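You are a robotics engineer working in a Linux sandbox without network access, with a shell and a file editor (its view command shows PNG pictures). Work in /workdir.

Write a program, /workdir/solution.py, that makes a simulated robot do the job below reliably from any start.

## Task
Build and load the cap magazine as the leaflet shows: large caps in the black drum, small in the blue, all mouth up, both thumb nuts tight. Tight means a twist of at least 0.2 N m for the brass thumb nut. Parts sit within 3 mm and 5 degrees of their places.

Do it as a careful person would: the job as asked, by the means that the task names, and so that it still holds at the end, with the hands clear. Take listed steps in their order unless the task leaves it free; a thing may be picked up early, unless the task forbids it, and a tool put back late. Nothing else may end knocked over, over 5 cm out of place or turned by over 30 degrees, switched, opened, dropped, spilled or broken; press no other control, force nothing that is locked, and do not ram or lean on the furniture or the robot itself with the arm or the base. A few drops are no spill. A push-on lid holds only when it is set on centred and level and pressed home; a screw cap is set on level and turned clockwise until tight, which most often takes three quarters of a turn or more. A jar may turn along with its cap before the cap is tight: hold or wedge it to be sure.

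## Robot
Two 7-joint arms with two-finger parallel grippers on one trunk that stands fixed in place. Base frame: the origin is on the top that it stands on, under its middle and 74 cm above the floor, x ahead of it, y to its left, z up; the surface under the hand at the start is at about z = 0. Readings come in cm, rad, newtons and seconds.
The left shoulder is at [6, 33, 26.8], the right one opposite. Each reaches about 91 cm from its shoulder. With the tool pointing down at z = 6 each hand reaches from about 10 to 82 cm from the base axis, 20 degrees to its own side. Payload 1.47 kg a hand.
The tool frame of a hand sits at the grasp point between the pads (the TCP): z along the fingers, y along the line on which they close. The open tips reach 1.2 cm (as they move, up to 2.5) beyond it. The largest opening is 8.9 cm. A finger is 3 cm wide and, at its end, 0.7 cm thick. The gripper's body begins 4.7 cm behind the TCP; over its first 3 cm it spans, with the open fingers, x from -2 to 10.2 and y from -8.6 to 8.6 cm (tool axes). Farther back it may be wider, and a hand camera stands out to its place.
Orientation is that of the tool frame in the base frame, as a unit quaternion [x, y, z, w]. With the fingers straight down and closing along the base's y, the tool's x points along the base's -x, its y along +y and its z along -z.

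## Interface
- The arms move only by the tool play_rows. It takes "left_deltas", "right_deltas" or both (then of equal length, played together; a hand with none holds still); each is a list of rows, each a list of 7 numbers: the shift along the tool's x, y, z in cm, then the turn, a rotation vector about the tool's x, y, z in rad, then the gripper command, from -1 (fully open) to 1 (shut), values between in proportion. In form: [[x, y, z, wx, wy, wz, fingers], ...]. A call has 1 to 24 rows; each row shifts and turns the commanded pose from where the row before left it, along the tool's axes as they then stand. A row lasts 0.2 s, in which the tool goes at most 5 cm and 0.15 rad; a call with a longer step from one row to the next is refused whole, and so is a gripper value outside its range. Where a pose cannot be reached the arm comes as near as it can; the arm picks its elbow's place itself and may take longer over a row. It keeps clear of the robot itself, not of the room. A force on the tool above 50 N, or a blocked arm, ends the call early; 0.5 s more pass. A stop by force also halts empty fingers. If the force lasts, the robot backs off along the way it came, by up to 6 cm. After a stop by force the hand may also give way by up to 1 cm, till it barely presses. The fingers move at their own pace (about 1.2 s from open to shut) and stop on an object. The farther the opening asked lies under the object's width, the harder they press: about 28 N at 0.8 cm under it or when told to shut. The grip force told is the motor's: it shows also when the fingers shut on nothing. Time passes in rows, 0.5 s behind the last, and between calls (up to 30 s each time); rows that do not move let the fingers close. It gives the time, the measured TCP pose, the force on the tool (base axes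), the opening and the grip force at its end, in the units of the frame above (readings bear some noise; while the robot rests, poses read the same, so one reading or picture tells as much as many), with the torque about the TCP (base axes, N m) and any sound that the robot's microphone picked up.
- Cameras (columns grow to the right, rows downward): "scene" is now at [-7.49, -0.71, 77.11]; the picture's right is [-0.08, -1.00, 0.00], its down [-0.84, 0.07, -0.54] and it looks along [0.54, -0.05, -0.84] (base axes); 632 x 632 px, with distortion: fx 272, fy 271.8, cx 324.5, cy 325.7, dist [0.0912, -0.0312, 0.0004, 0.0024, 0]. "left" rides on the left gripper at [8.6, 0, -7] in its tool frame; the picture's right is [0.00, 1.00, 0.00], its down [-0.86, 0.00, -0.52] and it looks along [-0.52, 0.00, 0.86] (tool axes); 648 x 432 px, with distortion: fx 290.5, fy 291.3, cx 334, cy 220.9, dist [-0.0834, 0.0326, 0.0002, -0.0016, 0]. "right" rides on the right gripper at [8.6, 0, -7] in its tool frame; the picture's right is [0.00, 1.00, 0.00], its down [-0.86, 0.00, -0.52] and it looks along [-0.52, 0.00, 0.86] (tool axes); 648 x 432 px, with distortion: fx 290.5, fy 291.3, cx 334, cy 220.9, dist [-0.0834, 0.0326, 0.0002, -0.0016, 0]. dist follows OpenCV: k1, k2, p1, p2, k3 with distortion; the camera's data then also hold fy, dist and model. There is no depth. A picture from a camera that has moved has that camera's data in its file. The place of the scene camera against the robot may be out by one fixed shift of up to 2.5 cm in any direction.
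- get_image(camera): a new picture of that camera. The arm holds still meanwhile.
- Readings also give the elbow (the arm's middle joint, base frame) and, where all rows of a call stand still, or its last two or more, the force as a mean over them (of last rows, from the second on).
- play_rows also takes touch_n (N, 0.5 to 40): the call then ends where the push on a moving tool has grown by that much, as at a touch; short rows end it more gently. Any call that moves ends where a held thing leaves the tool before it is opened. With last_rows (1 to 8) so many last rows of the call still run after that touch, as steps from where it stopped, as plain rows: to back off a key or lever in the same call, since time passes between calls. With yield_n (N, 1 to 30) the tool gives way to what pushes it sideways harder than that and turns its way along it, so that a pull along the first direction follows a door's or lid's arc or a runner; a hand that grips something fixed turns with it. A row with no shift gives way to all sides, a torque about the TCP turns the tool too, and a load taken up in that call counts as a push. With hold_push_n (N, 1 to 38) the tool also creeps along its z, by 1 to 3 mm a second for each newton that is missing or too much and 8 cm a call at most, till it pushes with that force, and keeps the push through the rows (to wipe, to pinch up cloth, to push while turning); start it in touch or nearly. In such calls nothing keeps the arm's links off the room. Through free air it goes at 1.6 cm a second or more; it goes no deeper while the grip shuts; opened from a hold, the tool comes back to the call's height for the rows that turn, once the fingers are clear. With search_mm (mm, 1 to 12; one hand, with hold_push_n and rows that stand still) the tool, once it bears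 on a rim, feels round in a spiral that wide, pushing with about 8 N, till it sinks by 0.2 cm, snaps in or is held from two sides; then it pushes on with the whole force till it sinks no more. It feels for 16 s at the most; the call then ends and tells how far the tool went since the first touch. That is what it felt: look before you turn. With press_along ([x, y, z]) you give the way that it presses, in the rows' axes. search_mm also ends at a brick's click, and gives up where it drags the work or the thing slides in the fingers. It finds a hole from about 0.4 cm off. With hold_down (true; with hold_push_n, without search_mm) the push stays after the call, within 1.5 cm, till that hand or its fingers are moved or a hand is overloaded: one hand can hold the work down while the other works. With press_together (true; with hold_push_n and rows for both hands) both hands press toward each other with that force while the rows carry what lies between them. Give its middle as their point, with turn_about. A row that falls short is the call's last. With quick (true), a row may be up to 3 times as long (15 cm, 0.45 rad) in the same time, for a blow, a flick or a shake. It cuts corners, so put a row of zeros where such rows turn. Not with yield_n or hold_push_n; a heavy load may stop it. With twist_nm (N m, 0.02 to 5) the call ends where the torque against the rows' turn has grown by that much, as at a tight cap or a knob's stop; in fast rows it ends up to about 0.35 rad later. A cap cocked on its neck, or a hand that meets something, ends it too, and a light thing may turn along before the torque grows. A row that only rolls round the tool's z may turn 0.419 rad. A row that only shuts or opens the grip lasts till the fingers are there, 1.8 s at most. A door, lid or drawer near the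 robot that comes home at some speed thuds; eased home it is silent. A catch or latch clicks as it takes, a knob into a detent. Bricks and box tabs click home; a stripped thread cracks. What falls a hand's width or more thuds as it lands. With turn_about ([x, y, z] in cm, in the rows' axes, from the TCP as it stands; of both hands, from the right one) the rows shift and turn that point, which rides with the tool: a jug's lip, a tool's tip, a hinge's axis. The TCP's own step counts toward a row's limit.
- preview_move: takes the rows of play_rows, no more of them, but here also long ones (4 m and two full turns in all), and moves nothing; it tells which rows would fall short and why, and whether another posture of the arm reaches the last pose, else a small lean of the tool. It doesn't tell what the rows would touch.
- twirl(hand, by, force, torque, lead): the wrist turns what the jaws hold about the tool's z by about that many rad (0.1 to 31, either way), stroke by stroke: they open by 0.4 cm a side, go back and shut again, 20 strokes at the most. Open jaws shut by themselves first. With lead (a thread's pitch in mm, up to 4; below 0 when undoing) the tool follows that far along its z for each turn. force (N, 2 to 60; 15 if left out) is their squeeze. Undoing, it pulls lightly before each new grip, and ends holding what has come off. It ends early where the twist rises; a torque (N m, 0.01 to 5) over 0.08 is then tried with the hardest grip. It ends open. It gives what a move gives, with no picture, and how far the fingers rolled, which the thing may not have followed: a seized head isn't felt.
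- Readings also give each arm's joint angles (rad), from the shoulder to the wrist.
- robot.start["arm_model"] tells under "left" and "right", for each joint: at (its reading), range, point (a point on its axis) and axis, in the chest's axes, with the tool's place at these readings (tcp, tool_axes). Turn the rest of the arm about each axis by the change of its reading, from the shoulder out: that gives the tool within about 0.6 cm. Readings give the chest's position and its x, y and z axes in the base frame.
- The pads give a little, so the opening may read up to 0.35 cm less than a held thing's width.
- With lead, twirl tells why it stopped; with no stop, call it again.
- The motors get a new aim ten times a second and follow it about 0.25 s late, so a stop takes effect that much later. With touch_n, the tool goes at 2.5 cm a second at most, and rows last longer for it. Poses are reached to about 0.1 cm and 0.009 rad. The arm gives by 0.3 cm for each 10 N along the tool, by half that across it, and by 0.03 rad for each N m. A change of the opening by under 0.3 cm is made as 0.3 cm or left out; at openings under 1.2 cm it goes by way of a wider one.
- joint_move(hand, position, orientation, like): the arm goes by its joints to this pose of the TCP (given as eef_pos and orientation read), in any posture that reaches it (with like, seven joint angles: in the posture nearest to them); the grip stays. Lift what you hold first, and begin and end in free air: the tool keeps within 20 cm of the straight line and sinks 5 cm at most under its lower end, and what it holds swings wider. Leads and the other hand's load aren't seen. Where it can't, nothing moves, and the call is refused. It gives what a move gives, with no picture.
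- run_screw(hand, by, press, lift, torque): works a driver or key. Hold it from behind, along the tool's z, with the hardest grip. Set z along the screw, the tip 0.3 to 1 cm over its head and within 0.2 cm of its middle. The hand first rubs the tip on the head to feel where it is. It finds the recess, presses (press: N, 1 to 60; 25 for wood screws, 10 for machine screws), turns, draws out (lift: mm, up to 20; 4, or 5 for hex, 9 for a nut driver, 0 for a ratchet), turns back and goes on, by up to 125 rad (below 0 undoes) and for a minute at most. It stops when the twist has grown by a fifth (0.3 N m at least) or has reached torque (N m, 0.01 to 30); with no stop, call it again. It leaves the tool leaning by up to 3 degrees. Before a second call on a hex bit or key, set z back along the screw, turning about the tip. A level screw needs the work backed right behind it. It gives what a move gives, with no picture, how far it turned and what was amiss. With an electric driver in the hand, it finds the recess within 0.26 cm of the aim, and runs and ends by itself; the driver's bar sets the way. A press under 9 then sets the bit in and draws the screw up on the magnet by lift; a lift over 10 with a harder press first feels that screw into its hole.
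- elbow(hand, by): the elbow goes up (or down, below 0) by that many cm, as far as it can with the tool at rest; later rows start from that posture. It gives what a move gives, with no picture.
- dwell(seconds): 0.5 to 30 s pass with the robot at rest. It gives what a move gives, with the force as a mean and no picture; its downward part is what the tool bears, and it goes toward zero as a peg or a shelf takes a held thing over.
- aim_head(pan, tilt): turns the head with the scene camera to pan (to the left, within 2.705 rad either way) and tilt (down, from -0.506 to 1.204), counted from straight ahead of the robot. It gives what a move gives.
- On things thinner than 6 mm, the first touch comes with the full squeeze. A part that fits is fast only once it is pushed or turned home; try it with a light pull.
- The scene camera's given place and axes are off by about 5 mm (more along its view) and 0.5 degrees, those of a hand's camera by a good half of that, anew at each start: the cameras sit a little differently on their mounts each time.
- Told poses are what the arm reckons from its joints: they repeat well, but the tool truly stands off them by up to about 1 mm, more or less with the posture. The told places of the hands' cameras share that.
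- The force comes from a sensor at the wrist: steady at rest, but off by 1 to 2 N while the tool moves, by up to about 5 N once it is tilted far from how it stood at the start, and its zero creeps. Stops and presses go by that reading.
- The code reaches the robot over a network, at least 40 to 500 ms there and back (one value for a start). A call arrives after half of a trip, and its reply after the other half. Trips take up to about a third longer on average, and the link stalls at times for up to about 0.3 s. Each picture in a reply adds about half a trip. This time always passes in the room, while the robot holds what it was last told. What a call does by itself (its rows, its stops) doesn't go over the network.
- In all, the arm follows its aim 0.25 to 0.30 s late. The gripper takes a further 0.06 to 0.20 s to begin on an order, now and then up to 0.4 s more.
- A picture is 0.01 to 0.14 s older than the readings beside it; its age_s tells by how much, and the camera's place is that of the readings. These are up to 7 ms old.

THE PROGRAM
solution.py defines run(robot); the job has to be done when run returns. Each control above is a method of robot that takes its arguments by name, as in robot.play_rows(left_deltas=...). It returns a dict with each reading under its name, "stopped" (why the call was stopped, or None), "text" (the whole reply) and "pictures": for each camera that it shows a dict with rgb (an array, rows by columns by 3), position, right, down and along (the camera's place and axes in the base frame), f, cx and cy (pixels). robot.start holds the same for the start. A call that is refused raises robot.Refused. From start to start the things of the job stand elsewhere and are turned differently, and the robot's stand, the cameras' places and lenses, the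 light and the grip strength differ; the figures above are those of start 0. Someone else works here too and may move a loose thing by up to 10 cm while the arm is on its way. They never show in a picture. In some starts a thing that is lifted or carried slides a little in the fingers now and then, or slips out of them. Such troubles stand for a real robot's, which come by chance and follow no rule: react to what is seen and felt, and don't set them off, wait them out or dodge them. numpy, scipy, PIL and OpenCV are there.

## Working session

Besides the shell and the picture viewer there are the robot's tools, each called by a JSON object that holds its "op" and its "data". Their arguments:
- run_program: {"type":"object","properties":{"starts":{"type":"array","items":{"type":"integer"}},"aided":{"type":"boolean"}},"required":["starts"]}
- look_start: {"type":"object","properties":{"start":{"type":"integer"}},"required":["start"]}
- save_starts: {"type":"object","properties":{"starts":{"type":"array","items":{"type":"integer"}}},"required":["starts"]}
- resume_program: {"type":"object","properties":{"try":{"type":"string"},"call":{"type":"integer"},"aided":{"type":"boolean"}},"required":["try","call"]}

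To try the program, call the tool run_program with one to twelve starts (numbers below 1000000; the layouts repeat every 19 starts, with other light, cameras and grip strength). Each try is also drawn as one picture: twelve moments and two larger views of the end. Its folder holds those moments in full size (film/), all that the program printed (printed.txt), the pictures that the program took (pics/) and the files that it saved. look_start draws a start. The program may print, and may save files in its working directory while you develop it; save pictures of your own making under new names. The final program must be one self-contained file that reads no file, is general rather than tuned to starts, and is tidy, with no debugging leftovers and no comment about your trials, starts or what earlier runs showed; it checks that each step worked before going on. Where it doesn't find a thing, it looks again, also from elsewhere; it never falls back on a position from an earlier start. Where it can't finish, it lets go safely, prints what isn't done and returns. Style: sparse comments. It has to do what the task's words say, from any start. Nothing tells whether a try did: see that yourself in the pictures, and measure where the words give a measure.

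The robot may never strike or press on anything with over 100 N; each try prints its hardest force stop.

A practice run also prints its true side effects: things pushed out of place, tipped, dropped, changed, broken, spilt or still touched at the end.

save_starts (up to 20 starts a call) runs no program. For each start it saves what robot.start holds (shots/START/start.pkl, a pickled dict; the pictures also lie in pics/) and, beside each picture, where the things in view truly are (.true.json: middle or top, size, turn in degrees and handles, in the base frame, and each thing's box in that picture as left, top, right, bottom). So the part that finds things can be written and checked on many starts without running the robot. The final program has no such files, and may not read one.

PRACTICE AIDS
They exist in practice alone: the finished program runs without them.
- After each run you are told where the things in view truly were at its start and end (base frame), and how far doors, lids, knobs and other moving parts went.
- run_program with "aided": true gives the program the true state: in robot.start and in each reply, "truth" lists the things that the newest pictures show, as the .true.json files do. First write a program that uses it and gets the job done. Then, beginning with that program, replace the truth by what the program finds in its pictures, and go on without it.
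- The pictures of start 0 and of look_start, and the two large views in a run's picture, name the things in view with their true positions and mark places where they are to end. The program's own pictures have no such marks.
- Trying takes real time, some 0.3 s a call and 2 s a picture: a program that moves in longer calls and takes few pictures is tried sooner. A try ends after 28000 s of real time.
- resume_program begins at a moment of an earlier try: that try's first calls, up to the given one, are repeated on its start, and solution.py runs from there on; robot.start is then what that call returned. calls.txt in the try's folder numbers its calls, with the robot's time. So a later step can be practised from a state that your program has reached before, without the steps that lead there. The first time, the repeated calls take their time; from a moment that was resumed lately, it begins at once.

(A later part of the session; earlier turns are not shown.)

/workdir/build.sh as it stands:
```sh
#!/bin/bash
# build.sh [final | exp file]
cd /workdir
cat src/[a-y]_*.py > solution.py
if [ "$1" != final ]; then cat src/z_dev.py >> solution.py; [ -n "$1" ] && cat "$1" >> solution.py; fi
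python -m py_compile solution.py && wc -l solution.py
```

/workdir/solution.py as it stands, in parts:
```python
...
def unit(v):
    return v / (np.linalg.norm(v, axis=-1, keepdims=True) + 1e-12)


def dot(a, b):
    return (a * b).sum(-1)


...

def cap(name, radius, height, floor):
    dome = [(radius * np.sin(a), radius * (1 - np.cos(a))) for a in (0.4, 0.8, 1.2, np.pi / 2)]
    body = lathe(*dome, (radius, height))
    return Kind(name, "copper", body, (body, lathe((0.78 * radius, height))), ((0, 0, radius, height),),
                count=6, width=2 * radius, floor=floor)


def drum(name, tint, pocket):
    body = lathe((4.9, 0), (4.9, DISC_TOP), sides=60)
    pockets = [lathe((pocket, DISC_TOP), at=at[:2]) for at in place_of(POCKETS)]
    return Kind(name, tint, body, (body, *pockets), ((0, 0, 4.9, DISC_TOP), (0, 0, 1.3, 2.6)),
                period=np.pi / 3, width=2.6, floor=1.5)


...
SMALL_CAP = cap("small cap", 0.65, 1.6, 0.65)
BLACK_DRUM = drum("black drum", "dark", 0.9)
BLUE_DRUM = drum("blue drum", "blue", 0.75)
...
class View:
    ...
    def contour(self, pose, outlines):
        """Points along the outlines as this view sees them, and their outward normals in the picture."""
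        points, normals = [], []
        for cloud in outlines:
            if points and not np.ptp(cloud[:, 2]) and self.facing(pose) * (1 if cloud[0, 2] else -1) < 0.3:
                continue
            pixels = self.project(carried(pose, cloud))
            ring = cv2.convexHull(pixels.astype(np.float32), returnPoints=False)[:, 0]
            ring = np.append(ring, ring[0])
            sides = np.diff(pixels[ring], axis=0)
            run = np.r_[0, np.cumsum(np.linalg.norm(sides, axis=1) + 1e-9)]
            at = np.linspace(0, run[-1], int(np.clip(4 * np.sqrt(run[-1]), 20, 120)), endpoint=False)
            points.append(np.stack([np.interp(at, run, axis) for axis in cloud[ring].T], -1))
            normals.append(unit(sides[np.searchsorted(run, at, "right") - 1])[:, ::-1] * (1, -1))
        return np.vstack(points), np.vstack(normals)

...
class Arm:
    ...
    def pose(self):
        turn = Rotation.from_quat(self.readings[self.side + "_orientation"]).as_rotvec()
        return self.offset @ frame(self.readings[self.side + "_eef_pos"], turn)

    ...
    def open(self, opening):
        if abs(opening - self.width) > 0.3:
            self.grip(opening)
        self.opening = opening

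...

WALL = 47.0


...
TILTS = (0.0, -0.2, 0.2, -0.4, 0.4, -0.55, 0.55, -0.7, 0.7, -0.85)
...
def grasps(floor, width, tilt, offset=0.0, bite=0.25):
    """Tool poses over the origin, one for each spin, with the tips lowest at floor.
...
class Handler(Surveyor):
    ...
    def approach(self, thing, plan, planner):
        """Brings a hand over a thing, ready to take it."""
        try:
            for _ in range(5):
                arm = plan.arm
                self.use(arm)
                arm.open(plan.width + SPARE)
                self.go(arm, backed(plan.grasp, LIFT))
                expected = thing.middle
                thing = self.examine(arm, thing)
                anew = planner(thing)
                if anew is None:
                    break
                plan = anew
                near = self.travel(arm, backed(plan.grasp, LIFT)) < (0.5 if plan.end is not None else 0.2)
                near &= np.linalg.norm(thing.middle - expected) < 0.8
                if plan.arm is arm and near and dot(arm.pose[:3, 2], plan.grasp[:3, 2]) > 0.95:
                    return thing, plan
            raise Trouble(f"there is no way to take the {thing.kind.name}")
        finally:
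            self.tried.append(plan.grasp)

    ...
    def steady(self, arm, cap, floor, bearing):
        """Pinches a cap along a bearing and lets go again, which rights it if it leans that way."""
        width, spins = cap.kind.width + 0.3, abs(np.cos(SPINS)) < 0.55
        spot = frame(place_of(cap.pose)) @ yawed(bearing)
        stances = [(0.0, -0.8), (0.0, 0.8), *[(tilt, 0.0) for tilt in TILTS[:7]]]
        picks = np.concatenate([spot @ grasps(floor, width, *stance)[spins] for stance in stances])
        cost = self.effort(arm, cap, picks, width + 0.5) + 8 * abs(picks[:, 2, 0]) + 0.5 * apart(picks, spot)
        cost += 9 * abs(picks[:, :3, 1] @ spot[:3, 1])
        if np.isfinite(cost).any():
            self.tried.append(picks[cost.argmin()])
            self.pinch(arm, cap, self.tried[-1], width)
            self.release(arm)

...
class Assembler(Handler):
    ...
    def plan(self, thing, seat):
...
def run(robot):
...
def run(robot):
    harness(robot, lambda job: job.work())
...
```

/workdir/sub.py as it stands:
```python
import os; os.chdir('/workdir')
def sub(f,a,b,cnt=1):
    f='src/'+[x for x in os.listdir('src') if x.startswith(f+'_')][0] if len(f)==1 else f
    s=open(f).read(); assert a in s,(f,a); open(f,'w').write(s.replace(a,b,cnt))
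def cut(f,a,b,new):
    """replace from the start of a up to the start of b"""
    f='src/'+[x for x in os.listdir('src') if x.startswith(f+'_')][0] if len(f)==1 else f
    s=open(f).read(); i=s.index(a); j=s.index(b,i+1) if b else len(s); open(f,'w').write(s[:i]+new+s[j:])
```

View /workdir/runs/037_start137/film.png

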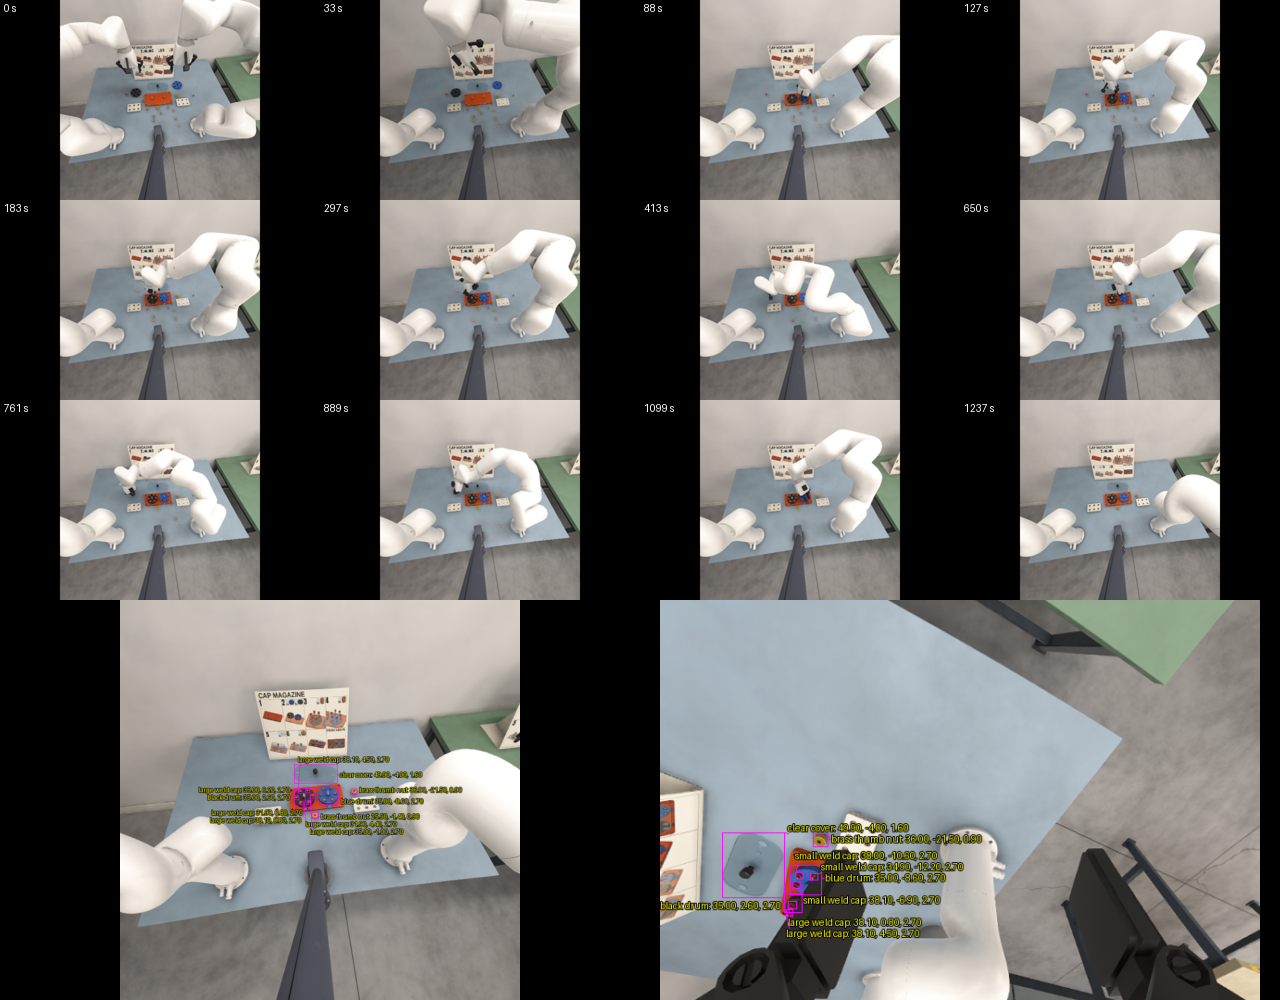

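```bash
cd /workdir; for s in 133 137; do grep "stance" runs/037_start$s/log.txt | tail -12 | sed -e 's/.*TRUE //' | cut -c1-50 | tr '\n' '|'; echo; done; grep -v "^\[" runs/037_start126/log.txt | grep -v "^  plan\|absorb\|stance\|^    " | cut -c1-170 | head -120
```

```text
large weld cap d=[-0.    0.05  0.  ] dyaw 0.0 tilt|large weld cap d=[-0.09  0.04  0.  ] dyaw 0.0 tilt|large weld cap d=[-0.02 -0.03  0.  ] dyaw 0.0 tilt|large weld cap d=[-0.09  0.05  0.  ] dyaw 0.0 tilt|large weld cap d=[-0.02 -0.01  0.  ] dyaw 0.0 tilt|large weld cap d=[-0.    0.08  0.  ] dyaw 0.0 tilt|small weld cap d=[-0.    0.03  0.  ] dyaw 0.0 tilt|small weld cap d=[0.01 0.   0.  ] dyaw 0.0 tilt 0|small weld cap d=[-0.02  0.04  0.  ] dyaw 0.0 tilt|small weld cap d=[-0.09  0.09  0.  ] dyaw 0.0 tilt|small weld cap d=[-0.02  0.12  0.  ] dyaw 0.0 tilt|small weld cap d=[-0. -0.  0.] dyaw 0.0 tilt 0|
large weld cap d=[ 0.11 -0.04  0.  ] dyaw 0.0 tilt|large weld cap d=[ 0.09 -0.05  0.  ] dyaw 0.0 tilt|large weld cap d=[ 0.13 -0.04  0.  ] dyaw 0.0 tilt|large weld cap d=[0.1  0.05 0.  ] dyaw 0.0 tilt 0|large weld cap d=[ 0.13 -0.04  0.  ] dyaw 0.0 tilt|large weld cap d=[ 0.12 -0.04  0.  ] dyaw 0.0 tilt|small weld cap d=[ 0.2  -0.04  0.  ] dyaw 0.0 tilt|small weld cap d=[ 0.08 -0.15  0.  ] dyaw 0.0 tilt|small weld cap d=[0.12 0.06 0.  ] dyaw 0.0 tilt 0|small weld cap d=[-0.02 -0.25  0.  ] dyaw 0.0 tilt|small weld cap d=[0.01 0.16 0.  ] dyaw 0.0 tilt 0|small weld cap d=[-0.01 -0.04  0.  ] dyaw 0.0 tilt|
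  calibrate 25 [29.99 -3.11  0.  ] yaw 0.1 tilt 0.0 {'left': (array([-0.  , -0.08,  0.  ]), array([ 0.12, -0.11, -0.01]), array([-0.15,  0.2 , -0.14])), 'right': (array([
  TROUBLE in go: there is no free way
  TROUBLE in lookout: there is no place to look from
  TROUBLE in lookout: there is no place to look from
  TROUBLE in lookout: there is no place to look from
  leaflet [22.43 -9.49  0.  ] yaw 0.1 tilt 0.0
=== fill black drum [29.98  2.49  1.4 ] yaw 0.1 tilt 0.0
  examine black drum [18.54  2.58  0.  ] yaw -14.6 tilt 0.0 0.77 moved 0.19 TRUE black drum d=[0.06 0.12 0.  ] dyaw -0.4 tilt 0
  held black drum fit shift [-0.    0.    0.03] 0.0 TRUE black drum d=[ 0.02  0.1  -0.09] dyaw -0.3 tilt 0
  confirm True ['TRUE black drum d=[0.02 0.11 0.  ] dyaw -0.1 tilt 0'] []
=== fill blue drum [30.   -8.71  1.4 ] yaw 0.1 tilt 0.0
  examine blue drum [ 36.2  -22.11   0.  ] yaw 7.6 tilt 0.0 0.75 moved 0.19 TRUE blue drum d=[0.1  0.11 0.  ] dyaw -0.6 tilt 0
  held blue drum fit shift [-0.    0.    0.08] -0.3 TRUE blue drum d=[ 0.04  0.09 -0.01] dyaw 0.1 tilt 0
  confirm True ['TRUE blue drum d=[0.   0.11 0.  ] dyaw -0.1 tilt 0'] []
=== fill large cap [29.99 -1.11  1.7 ] yaw -89.9 tilt 0.0
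  examine large cap [41.41 13.91  0.  ] yaw -0.0 tilt 0.0 0.76 moved 0.02 TRUE large weld cap d=[-0.01  0.09  0.  ] dyaw 0.0 tilt 0
  held large cap fit shift [0. 0. 0.] 0.0 TRUE large weld cap d=[ 0.02  0.12 -0.01] dyaw 0.0 tilt 1
  confirm True ['TRUE large weld cap d=[0.01 0.11 0.  ] dyaw 0.0 tilt 0'] []
=== fill large cap [33.1   0.69  1.7 ] yaw -29.9 tilt 0.0
  examine large cap [36.45 16.86  0.  ] yaw -0.0 tilt 0.0 0.77 moved 0.06 TRUE large weld cap d=[-0.05  0.14  0.  ] dyaw 0.0 tilt 0
  DROPPING large cap [ 1.36 -1.04  0.62] False ODD [('large', [7.2, 0.7, 1.5], 16)]
  TROUBLE in advance: scripted drop
  tumbled large cap [37.13 -2.53  1.39] 17 0.78 TRUE large weld cap d=[0.07 0.13 0.11] dyaw 0.0 tilt 16
  sifted [34.52 -0.36  0.  ] 11100000000000000
  examine large cap [37.06 -2.28  0.43] yaw -75.5 tilt 16.8 0.77 moved 0.0 TRUE large weld cap d=[0.   0.13 0.11] dyaw 0.0 tilt 16
  free place -0.14846022734646716 [ 41.09 -20.13  -0.06] yaw -89.5 tilt 0.0
  examine large cap [ 41.09 -20.17   0.  ] yaw -0.0 tilt 0.0 0.76 moved 0.01 TRUE large weld cap d=[0.01 0.17 0.  ] dyaw 0.0 tilt 0
  steadied TRUE large weld cap d=[0.01 0.17 0.  ] dyaw 0.0 tilt 0
  held large cap fit shift [0. 0. 0.] 0.0 TRUE large weld cap d=[-0.05  0.08 -0.  ] dyaw 0.0 tilt 1
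  confirm True ['TRUE large weld cap d=[0.1  0.01 0.  ] dyaw 0.0 tilt 0'] []
=== fill large cap [26.86  0.68  1.7 ] yaw -149.9 tilt 0.0
  examine large cap [33.85 20.32  0.  ] yaw -0.0 tilt 0.0 0.74 moved 0.1 TRUE large weld cap d=[0.05 0.08 0.  ] dyaw 0.0 tilt 0
  DROPPING large cap [ 0.61 -0.1   0.5 ] False ODD [('large', [-3.1, 3.9, 2.7], 8)]
  TROUBLE in advance: scripted drop
  tumbled large cap [33.22 -0.33  2.46] 127 0.44 TRUE large weld cap d=[-0.02  1.03  0.24] dyaw 0.0 tilt 0
  sifted [27.44  0.53  0.  ] 11111000000000000
=== fill large cap [33.09  4.29  1.7 ] yaw 30.1 tilt 0.0
  examine large cap [24.24 29.92  0.  ] yaw -0.0 tilt 0.0 0.72 moved 0.17 TRUE large weld cap d=[-0.04 -0.02  0.  ] dyaw 0.0 tilt 0
  DROPPING large cap [-0.38 -4.37  0.33] True ODD [('large', [-3.1, 3.9, 2.7], 8), ('large', [2.0, 0.4, 2.4], 33)]
  TROUBLE in advance: scripted drop
  tumbled large cap [31.77 -3.06  2.81] 161 0.72 TRUE large weld cap d=[ 0.23  0.36 -0.41] dyaw 0.0 tilt 33
  sifted [32.76 -0.31  0.  ] 11111000000000000
  examine large cap [31.63 -2.99  3.76] yaw 97.0 tilt 18.5 0.66 moved 0.0 TRUE large weld cap d=[ 0.05  0.32 -0.41] dyaw 0.0 tilt 33
  examine large cap [31.27 -3.1   3.76] yaw 97.0 tilt 18.5 0.63 moved 0.0 TRUE large weld cap d=[ 0.41  0.43 -0.41] dyaw 0.0 tilt 33
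  examine large cap [31.65 -2.99  3.76] yaw 97.0 tilt 18.5 0.65 moved 0.0 TRUE large weld cap d=[ 0.04  0.32 -0.41] dyaw 0.0 tilt 33
  examine large cap [31.53 -3.1   3.76] yaw 97.0 tilt 18.5 0.63 moved 0.0 TRUE large weld cap d=[ 0.15  0.43 -0.41] dyaw 0.0 tilt 33
  TROUBLE in take: the fingers did not close well on a large cap
  tumbled large cap [31.41 -3.12  2.38] 119 0.73 TRUE large weld cap d=[0.29 0.32 0.02] dyaw 0.0 tilt 49
  sifted [31.85 -3.13  2.81] 11111000000000000
  examine large cap [30.54 -3.19  2.87] yaw 7.5 tilt 60.9 0.73 moved 0.0 TRUE large weld cap d=[0.29 0.32 0.02] dyaw 0.0 tilt 49
  TROUBLE in take: the fingers did not close well on a large cap
  tumbled large cap [32.22 -3.49  2.64] 167 0.73 TRUE large weld cap d=[ 0.18  0.09 -0.44] dyaw 0.0 tilt 82
  sifted [31.41 -3.12  2.38] 11111000000000000
  examine large cap [32.26 -3.78  3.61] yaw -16.1 tilt 13.3 0.58 moved 0.0 TRUE large weld cap d=[-0.07  0.29 -0.44] dyaw 0.0 tilt 82
  TROUBLE in take: the fingers did not close well on a large cap
  tumbled large cap [32.   -3.36  2.7 ] 153 0.74 TRUE large weld cap d=[ 0.1   0.06 -0.5 ] dyaw 0.0 tilt 82
  sifted [32.47 -3.69  2.64] 11111000000000000
  examine large cap [31.19 -3.09  3.59] yaw -49.7 tilt 27.2 0.72 moved 0.0 TRUE large weld cap d=[ 0.48 -0.08 -0.5 ] dyaw 0.0 tilt 82
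  TROUBLE in take: the fingers did not close well on a large cap
  tumbled large cap [32.04 -3.39  2.22] 119 0.74 TRUE large weld cap d=[ 0.06 -0.01 -0.02] dyaw 0.0 tilt 82
  sifted [31.62 -3.22  2.7 ] 11111000000000000
  tumbled large cap [32.01 -3.27  2.69] 113 0.62 TRUE large weld cap d=[ 0.09 -0.13 -0.49] dyaw 0.0 tilt 82
  sifted [30.   -8.71  0.  ] 11111000000000000
  tumbled large cap [32.01 -3.32  2.56] 169 0.74 TRUE large weld cap d=[ 0.09 -0.08 -0.36] dyaw 0.0 tilt 82
  sifted [29.98  2.49  0.  ] 11111000000000000
  examine large cap [ 6.76 10.5   0.  ] yaw -0.0 tilt 0.0 0.8 moved 0.14 TRUE large weld cap d=[-0.06  0.1   0.  ] dyaw 0.0 tilt 0
  held large cap fit shift [0. 0. 0.] 0.0 TRUE large weld cap d=[-0.01  0.07 -0.07] dyaw 0.0 tilt 0
  confirm True ['TRUE large weld cap d=[0.01 0.01 0.  ] dyaw 0.0 tilt 0'] []
=== fill large cap [26.86  4.28  1.7 ] yaw 150.1 tilt 0.0
  TROUBLE in lookout: there is no place to look from
  TROUBLE in lookout: there is no place to look from
  tumbled large cap [32.02 -3.26  2.63] 116 0.62 TRUE large weld cap d=[ 0.08 -0.14 -0.43] dyaw 0.0 tilt 82
  sifted [30.   -8.71  0.  ] 11111100000000000
  tumbled large cap [31.84 -3.47  2.14] 96 0.74 TRUE large weld cap d=[0.26 0.07 0.06] dyaw 0.0 tilt 82
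  sifted [29.98  2.49  0.  ] 11111100000000000
  examine large cap [ 0.52 12.12  0.  ] yaw -0.0 tilt 0.0 0.8 moved 0.02 TRUE large weld cap d=[-0.02  0.18  0.  ] dyaw 0.0 tilt 0
  DROPPING large cap [ 0.34 -0.43  0.1 ] True ODD [('large', [-1.4, 3.2, 3.7], 82), ('large', [2.1, -0.3, 2.2], 82)]
  TROUBLE in advance: scripted drop
  tumbled large cap [28.66  0.03  3.69] 85 0.74 TRUE large weld cap d=[-0.06  0.07  0.01] dyaw 0.0 tilt 82
  sifted [27.75  3.57  0.  ] 11111100000000000
  examine large cap [28.76  1.04  3.6 ] yaw -102.1 tilt 84.8 0.84 moved 0.0 TRUE large weld cap d=[0.06 0.03 0.01] dyaw 0.0 tilt 82
  examine large cap [28.89  1.02  3.6 ] yaw -105.1 tilt 84.8 0.78 moved 0.0 TRUE large weld cap d=[-0.02  0.04  0.01] dyaw 0.0 tilt 82
  examine large cap [28.79  0.93  3.6 ] yaw -100.3 tilt 84.8 0.75 moved 0.0 TRUE large weld cap d=[0.01 0.15 0.01] dyaw 0.0 tilt 82
  examine large cap [29.09  0.78  3.6 ] yaw -108.5 tilt 84.8 0.79 moved 0.0 TRUE large weld cap d=[-0.16  0.26  0.01] dyaw 0.0 tilt 82
  TROUBLE in approach: there is no way to take the large cap
  examine large cap [30.82 -3.15  2.25] yaw -21.7 tilt 84.0 0.7 moved 0.0 TRUE large weld cap d=[0.36 0.13 0.06] dyaw 0.0 tilt 82
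  dragged TRUE large weld cap d=[ 1.47 -0.27  0.06] dyaw 0.0 tilt 90
  tumbled large cap [28.58  0.06  3.71] 95 0.75 TRUE large weld cap d=[ 0.02  0.04 -0.01] dyaw 0.0 tilt 82
  sifted [33.23 -3.33  2.14] 11111100000000000
  tumbled large cap [28.58  0.09  3.72] 89 0.8 TRUE large weld cap d=[ 0.02  0.01 -0.02] dyaw 0.0 tilt 82
  sifted [28.76 -0.16  3.69] 11111100000000000
  tumbled large cap [34.43 -3.49  2.27] 129 0.67 TRUE large weld cap d=[ 0.27 -0.11 -0.07] dyaw 0.0 tilt 90
  sifted [30.   -8.71  0.  ] 11111100000000000
  examine large cap [33.85 -3.    2.89] yaw -53.8 tilt 51.2 0.61 moved 0.0 TRUE large weld cap d=[ 0.23 -0.14 -0.07] dyaw 0.0 tilt 90
  examine large cap [33.71 -3.01  2.89] yaw -53.8 tilt 51.2 0.69 moved 0.0 TRUE large weld cap d=[ 0.37 -0.13 -0.07] dyaw 0.0 tilt 90
  examine large cap [33.87 -3.36  2.89] yaw -53.8 tilt 51.2 0.59 moved 0.0 TRUE large weld cap d=[ 0.2   0.22 -0.07] dyaw 0.0 tilt 90
  examine large cap [33.81 -3.04  2.89] yaw -53.8 tilt 51.2 0.67 moved 0.0 TRUE large weld cap d=[ 0.27 -0.1  -0.07] dyaw 0.0 tilt 90
  examine large cap [33.82 -3.1   2.89] yaw -53.8 tilt 51.2 0.59 moved 0.0 TRUE large weld cap d=[ 0.25 -0.04 -0.07] dyaw 0.0 tilt 90
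  free place 0.7000856745837347 [ 47.63 -14.67   1.87] yaw 117.5 tilt 51.3
  examine large cap [28.9   0.95  3.7 ] yaw -105.4 tilt 88.7 0.77 moved 0.0 TRUE large weld cap d=[-0.03  0.11 -0.02] dyaw 0.0 tilt 82
  examine large cap [28.81  0.95  3.7 ] yaw -99.3 tilt 88.7 0.75 moved 0.0 TRUE large weld cap d=[-0.05  0.14 -0.02] dyaw 0.0 tilt 82
  examine large cap [28.73  1.06  3.7 ] yaw -95.0 tilt 88.7 0.81 moved 0.0 TRUE large weld cap d=[-0.04  0.03 -0.02] dyaw 0.0 tilt 82
  examine large cap [28.76  0.93  3.7 ] yaw -101.1 tilt 88.7 0.75 moved 0.0 TRUE large weld cap d=[ 0.04  0.15 -0.02] dyaw 0.0 tilt 82
  examine large cap [28.72  1.06  3.7 ] yaw -95.5 tilt 88.7 0.81 moved 0.0 TRUE large weld cap d=[-0.03  0.03 -0.02] dyaw 0.0 tilt 82
  TROUBLE in approach: there is no way to take the large cap
  examine large cap [ 46.23 -13.65   0.8 ] yaw -46.2 tilt 90.0 0.7 moved 0.15 TRUE large weld cap d=[ 0.08 -0.02 -0.  ] dyaw 0.0 tilt 90
  free place 0.001841106659442815 [37.51 19.73  0.8 ] yaw -60.0 tilt 90.0
  examine large cap [37.88 19.87  0.8 ] yaw -58.9 tilt 90.0 0.76 moved 0.05 TRUE large weld cap d=[ 0.    0.08 -0.  ] dyaw 0.0 tilt 90
  free place 0.487958664220813 [41.   21.87 -0.06] yaw -0.0 tilt 0.0
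  examine large cap [41.19 21.97  0.  ] yaw -0.0 tilt 0.0 0.76 moved 0.08 TRUE large weld cap d=[ 0.01 -0.07 -0.  ] dyaw 0.0 tilt 0
  steadied TRUE large weld cap d=[ 0.01 -0.07 -0.  ] dyaw 0.0 tilt 0
  held large cap fit shift [0. 0. 0.] 0.0 TRUE large weld cap d=[ 0.13 -0.01 -0.07] dyaw 0.0 tilt 0
  confirm True ['TRUE large weld cap d=[0.14 0.12 0.  ] dyaw 0.0 tilt 0'] []
=== fill large cap [29.97  6.09  1.7 ] yaw 90.1 tilt 0.0
  examine large cap [28.81  0.85  3.7 ] yaw -103.2 tilt 88.7 0.77 moved 0.0 TRUE large weld cap d=[-0.08  0.12 -0.02] dyaw 0.0 tilt 90
  examine large cap [28.88  1.    3.7 ] yaw -104.1 tilt 88.7 0.79 moved 0.0 TRUE large weld cap d=[-0.14 -0.03 -0.02] dyaw 0.0 tilt 90
  examine large cap [28.8   0.91  3.7 ] yaw -104.5 tilt 88.7 0.79 moved 0.0 TRUE large weld cap d=[-0.05  0.06 -0.02] dyaw 0.0 tilt 90
  free place 0.6927254495036376 [44.01 18.88 -0.06] yaw -12.7 tilt 0.0
  examine large cap [44.23 18.84  0.  ] yaw -0.0 tilt 0.0 0.77 moved 0.13 TRUE large weld cap d=[-0.03  0.06  0.  ] dyaw 0.0 tilt 0
  steadied TRUE large weld cap d=[-0.03  0.06  0.  ] dyaw 0.0 tilt 0
```

```bash
cd /workdir; cp -r src tmp/src_v9; python - <<'E'
from sub import *
sub('i','''            for _ in range(5):
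                arm = plan.arm
''','''            for looks in range(1, 6):
                arm = plan.arm
''')
sub('i','''                near &= np.linalg.norm(thing.middle - expected) < 0.8
                if plan.arm is arm and near and dot(arm.pose[:3, 2], plan.grasp[:3, 2]) > 0.95:
                    return thing, plan
''','''                near &= plan.arm is arm and dot(arm.pose[:3, 2], plan.grasp[:3, 2]) > 0.95
                if np.linalg.norm(thing.middle - expected) < 0.8 and (near or plan.end is None and looks > 3):
                    return thing, plan
''')
E
./build.sh final; awk 'length>120' solution.py; python -m pyflakes solution.py 2>&1 | head; python -m pycodestyle --max-line-length=120 solution.py 2>&1 | head -20; python - <<'E'
import ast,re,collections
s=open('/workdir/solution.py').read(); t=ast.parse(s)
names=collections.Counter(re.findall(r'[A-Za-z_]\w*',s))
for n in ast.walk(t):
    if isinstance(n,(ast.FunctionDef,ast.ClassDef)) and names[n.name]<2: print('unused def',n.name)
    if isinstance(n,ast.Name) and isinstance(n.ctx,ast.Store) and names[n.id]<2: print('unused name',n.id,n.lineno)
top={n.name for n in t.body if isinstance(n,(ast.FunctionDef,ast.ClassDef))}
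for f in ast.walk(t):
    if isinstance(f,ast.FunctionDef):
        st={n.id for n in ast.walk(f) if isinstance(n,ast.Name) and isinstance(n.ctx,ast.Store)}|{a.arg for a in f.args.args}
        ld={n.id for n in ast.walk(f) if isinstance(n,ast.Name) and isinstance(n.ctx,ast.Load)}
        if st&top: print('shadow',f.name,st&top)
        if st-ld-{'_','self'}: print('unused local',f.name,st-ld-{'_','self'})
E
grep -n -B3 "^# \|^def find_base" solution.py | head -80
```

```text
2013 solution.py
python3.13: No module named pyflakes
python3.13: No module named pycodestyle
shadow contour {'run'}
shadow steady {'stance', 'cap'}
shadow straighten {'drum', 'cap'}
92-    return np.vstack([lathe(*[(corner, z) for z in heights], at=at) for at in centres])
93-
94-
95:# The things of the job. Each has its origin in the middle of its foot.
--
205-    filled: bool = False
206-    askew: bool = False
207-
208:# Seeing.
--
379-        if stride < 0.3:
380-            return pose, float(scores[best]), float(seen[best])
381-
382:def find_base(view):
--
688-    turn = wrap(yaw_of(pose) - yaw_of(seat.pose), kind.period) if kind.period else 0.0
689-    return score > kind.clear and apart(pose, seat.pose) < within and abs(turn) < 0.07
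690-
691:# The robot.
--
696-CAMERA = np.array([8.6, 0.0, -7.0])
697-OPEN = 8.8
698-PAD = 1.5
699:# Prisms: x, y, yaw, half x, half y, corner radius, bottom, top.
--
980-        return view
981-
982-
983:# What is known about the table.
--
1154-        self.doubt(thing.middle, 14)
1155-
1156-
1157:# Getting about.
--
1317-            raise Trouble("there is no place to look from")
1318-        return arm, pose
1319-
1320:# Getting to know the table.
--
1486-            thing.disturbed = False
1487-
1488-
1489:# Taking and setting down.
1490-
1491-TILTS = (0.0, -0.2, 0.2, -0.4, 0.4, -0.55, 0.55, -0.7, 0.7, -0.85)
1492-SPARE = 0.9
1493:# On a lying part's footing: the grip from which a quarter turn stands it up.
--
1795-            self.set_down(arm)
1796-
1797-
1798:# The job.
```

```bash
cd /workdir; python - <<'E'
from sub import *
import re
sub('b','def cap(name','def cap_kind(name'); sub('b','def drum(name','def drum_kind(name')
sub('b','= cap("','= cap_kind("',2); sub('b','= drum("','= drum_kind("',2)
sub('c','''            run = np.r_[0, np.cumsum(np.linalg.norm(sides, axis=1) + 1e-9)]
            at = np.linspace(0, run[-1], int(np.clip(4 * np.sqrt(run[-1]), 20, 120)), endpoint=False)
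            points.append(np.stack([np.interp(at, run, axis) for axis in cloud[ring].T], -1))
            normals.append(unit(sides[np.searchsorted(run, at, "right") - 1])[:, ::-1] * (1, -1))
''','''            along = np.r_[0, np.cumsum(np.linalg.norm(sides, axis=1) + 1e-9)]
            at = np.linspace(0, along[-1], int(np.clip(4 * np.sqrt(along[-1]), 20, 120)), endpoint=False)
            points.append(np.stack([np.interp(at, along, axis) for axis in cloud[ring].T], -1))
            normals.append(unit(sides[np.searchsorted(along, at, "right") - 1])[:, ::-1] * (1, -1))
''')
sub('i','''        stances = [(0.0, -0.8), (0.0, 0.8), *[(tilt, 0.0) for tilt in TILTS[:7]]]
        picks = np.concatenate([spot @ grasps(floor, width, *stance)[spins] for stance in stances])
''','''        stances = [(0.0, -0.8), (0.0, 0.8), *[(tilt, 0.0) for tilt in TILTS[:7]]]
        picks = np.concatenate([spot @ grasps(floor, width, tilt, offset)[spins] for tilt, offset in stances])
''')
sub('f','WALL = 47.0\n','WALL = 47.0     # room behind the base\'s middle, as far as the back of the leaflet\n')
import glob
fs=sorted(glob.glob('src/[b-y]_*.py'))
for f in fs:
    s=open(f).read().strip('\n')
    if f.startswith('src/d_') and not s.startswith('#'): s='# Finding things in pictures.\n\n'+s
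    open(f,'w').write('\n\n'+s+'\n')
E
./build.sh final; grep -n -B3 -A2 "^# [A-Z].*\.$" solution.py | grep -v "^--" | awk -F'[-:]' '{print}' | cut -c1-60 | head -90; grep -n "\bcap(\|\bdrum(" src/* tmp/mock.py off.py
```

```text
2020 solution.py
93-
94-
95-
96:# The things of the job. Each has its origin in the middl
97-
98-@dataclass(frozen=True, eq=False)
207-    askew: bool = False
208-
209-
210:# Seeing.
211-
212-def slides(reach, turn=0.0):
382-            return pose, float(scores[best]), float(seen
383-
384-
385:# Finding things in pictures.
386-
387-def find_base(view):
694-    return score > kind.clear and apart(pose, seat.pose)
695-
696-
697:# The robot.
698-
699-SHOULDERS = {"left": np.array([6.0, 33.0, 26.8]), "right
702-CAMERA = np.array([8.6, 0.0, -7.0])
703-OPEN = 8.8
704-PAD = 1.5
705:# Prisms: x, y, yaw, half x, half y, corner radius, bott
706-MAST = np.array([(0, 0, 0, 0, 0, 5.2, 0, 5.5), (-2, 0, 0
707-                 (-5, 0, 0, 2, 0, 3, 24, 46), (-8, 0, 0,
986-        return view
987-
988-
989:# What is known about the table.
990-
991-WALL = 47.0     # room behind the base's middle, as far 
1160-        self.doubt(thing.middle, 14)
1161-
1162-
1163:# Getting about.
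1164-
1165-SPINS = np.arange(24) * np.pi / 12
1324-        return arm, pose
1325-
1326-
1327:# Getting to know the table.
1328-
1329-class Surveyor(Mover):
1493-            thing.disturbed = False
1494-
1495-
1496:# Taking and setting down.
1497-
1498-TILTS = (0.0, -0.2, 0.2, -0.4, 0.4, -0.55, 0.55, -0.7, 
1499-SPARE = 0.9
1500:# On a lying part's footing: the grip from which a quar
1501-STAND_UP = frame((0.55, 0, 0.1)) @ hand_down(0.0, -1.08
1502-
1802-            self.set_down(arm)
1803-
1804-
1805:# The job.
1806-
1807-TWIST, THREAD_MM = 0.3, 1.25
```

```bash
cd /workdir; python - <<'E'
f='src/a_geometry.py'; s=open(f).read().rstrip('\n')+'\n'; open(f,'w').write(s)
E
./build.sh final; sed -n 90,97p solution.py; ./build.sh; timeout 200 python -u tmp/mock.py 7 0.2 3 | cut -c1-300
```

```text
2019 solution.py
    """Points of a plate with round corners."""
    centres = itertools.product((corner - half_x, half_x - corner), (corner - half_y, half_y - corner))
    return np.vstack([lathe(*[(corner, z) for z in heights], at=at) for at in centres])


# The things of the job. Each has its origin in the middle of its foot.

@dataclass(frozen=True, eq=False)
2146 solution.py
7 OK   t=943 think=60 calls=439 takes=28 rescues=7 slant=2.2 maxcost=15.9 {} [] drops 4
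```

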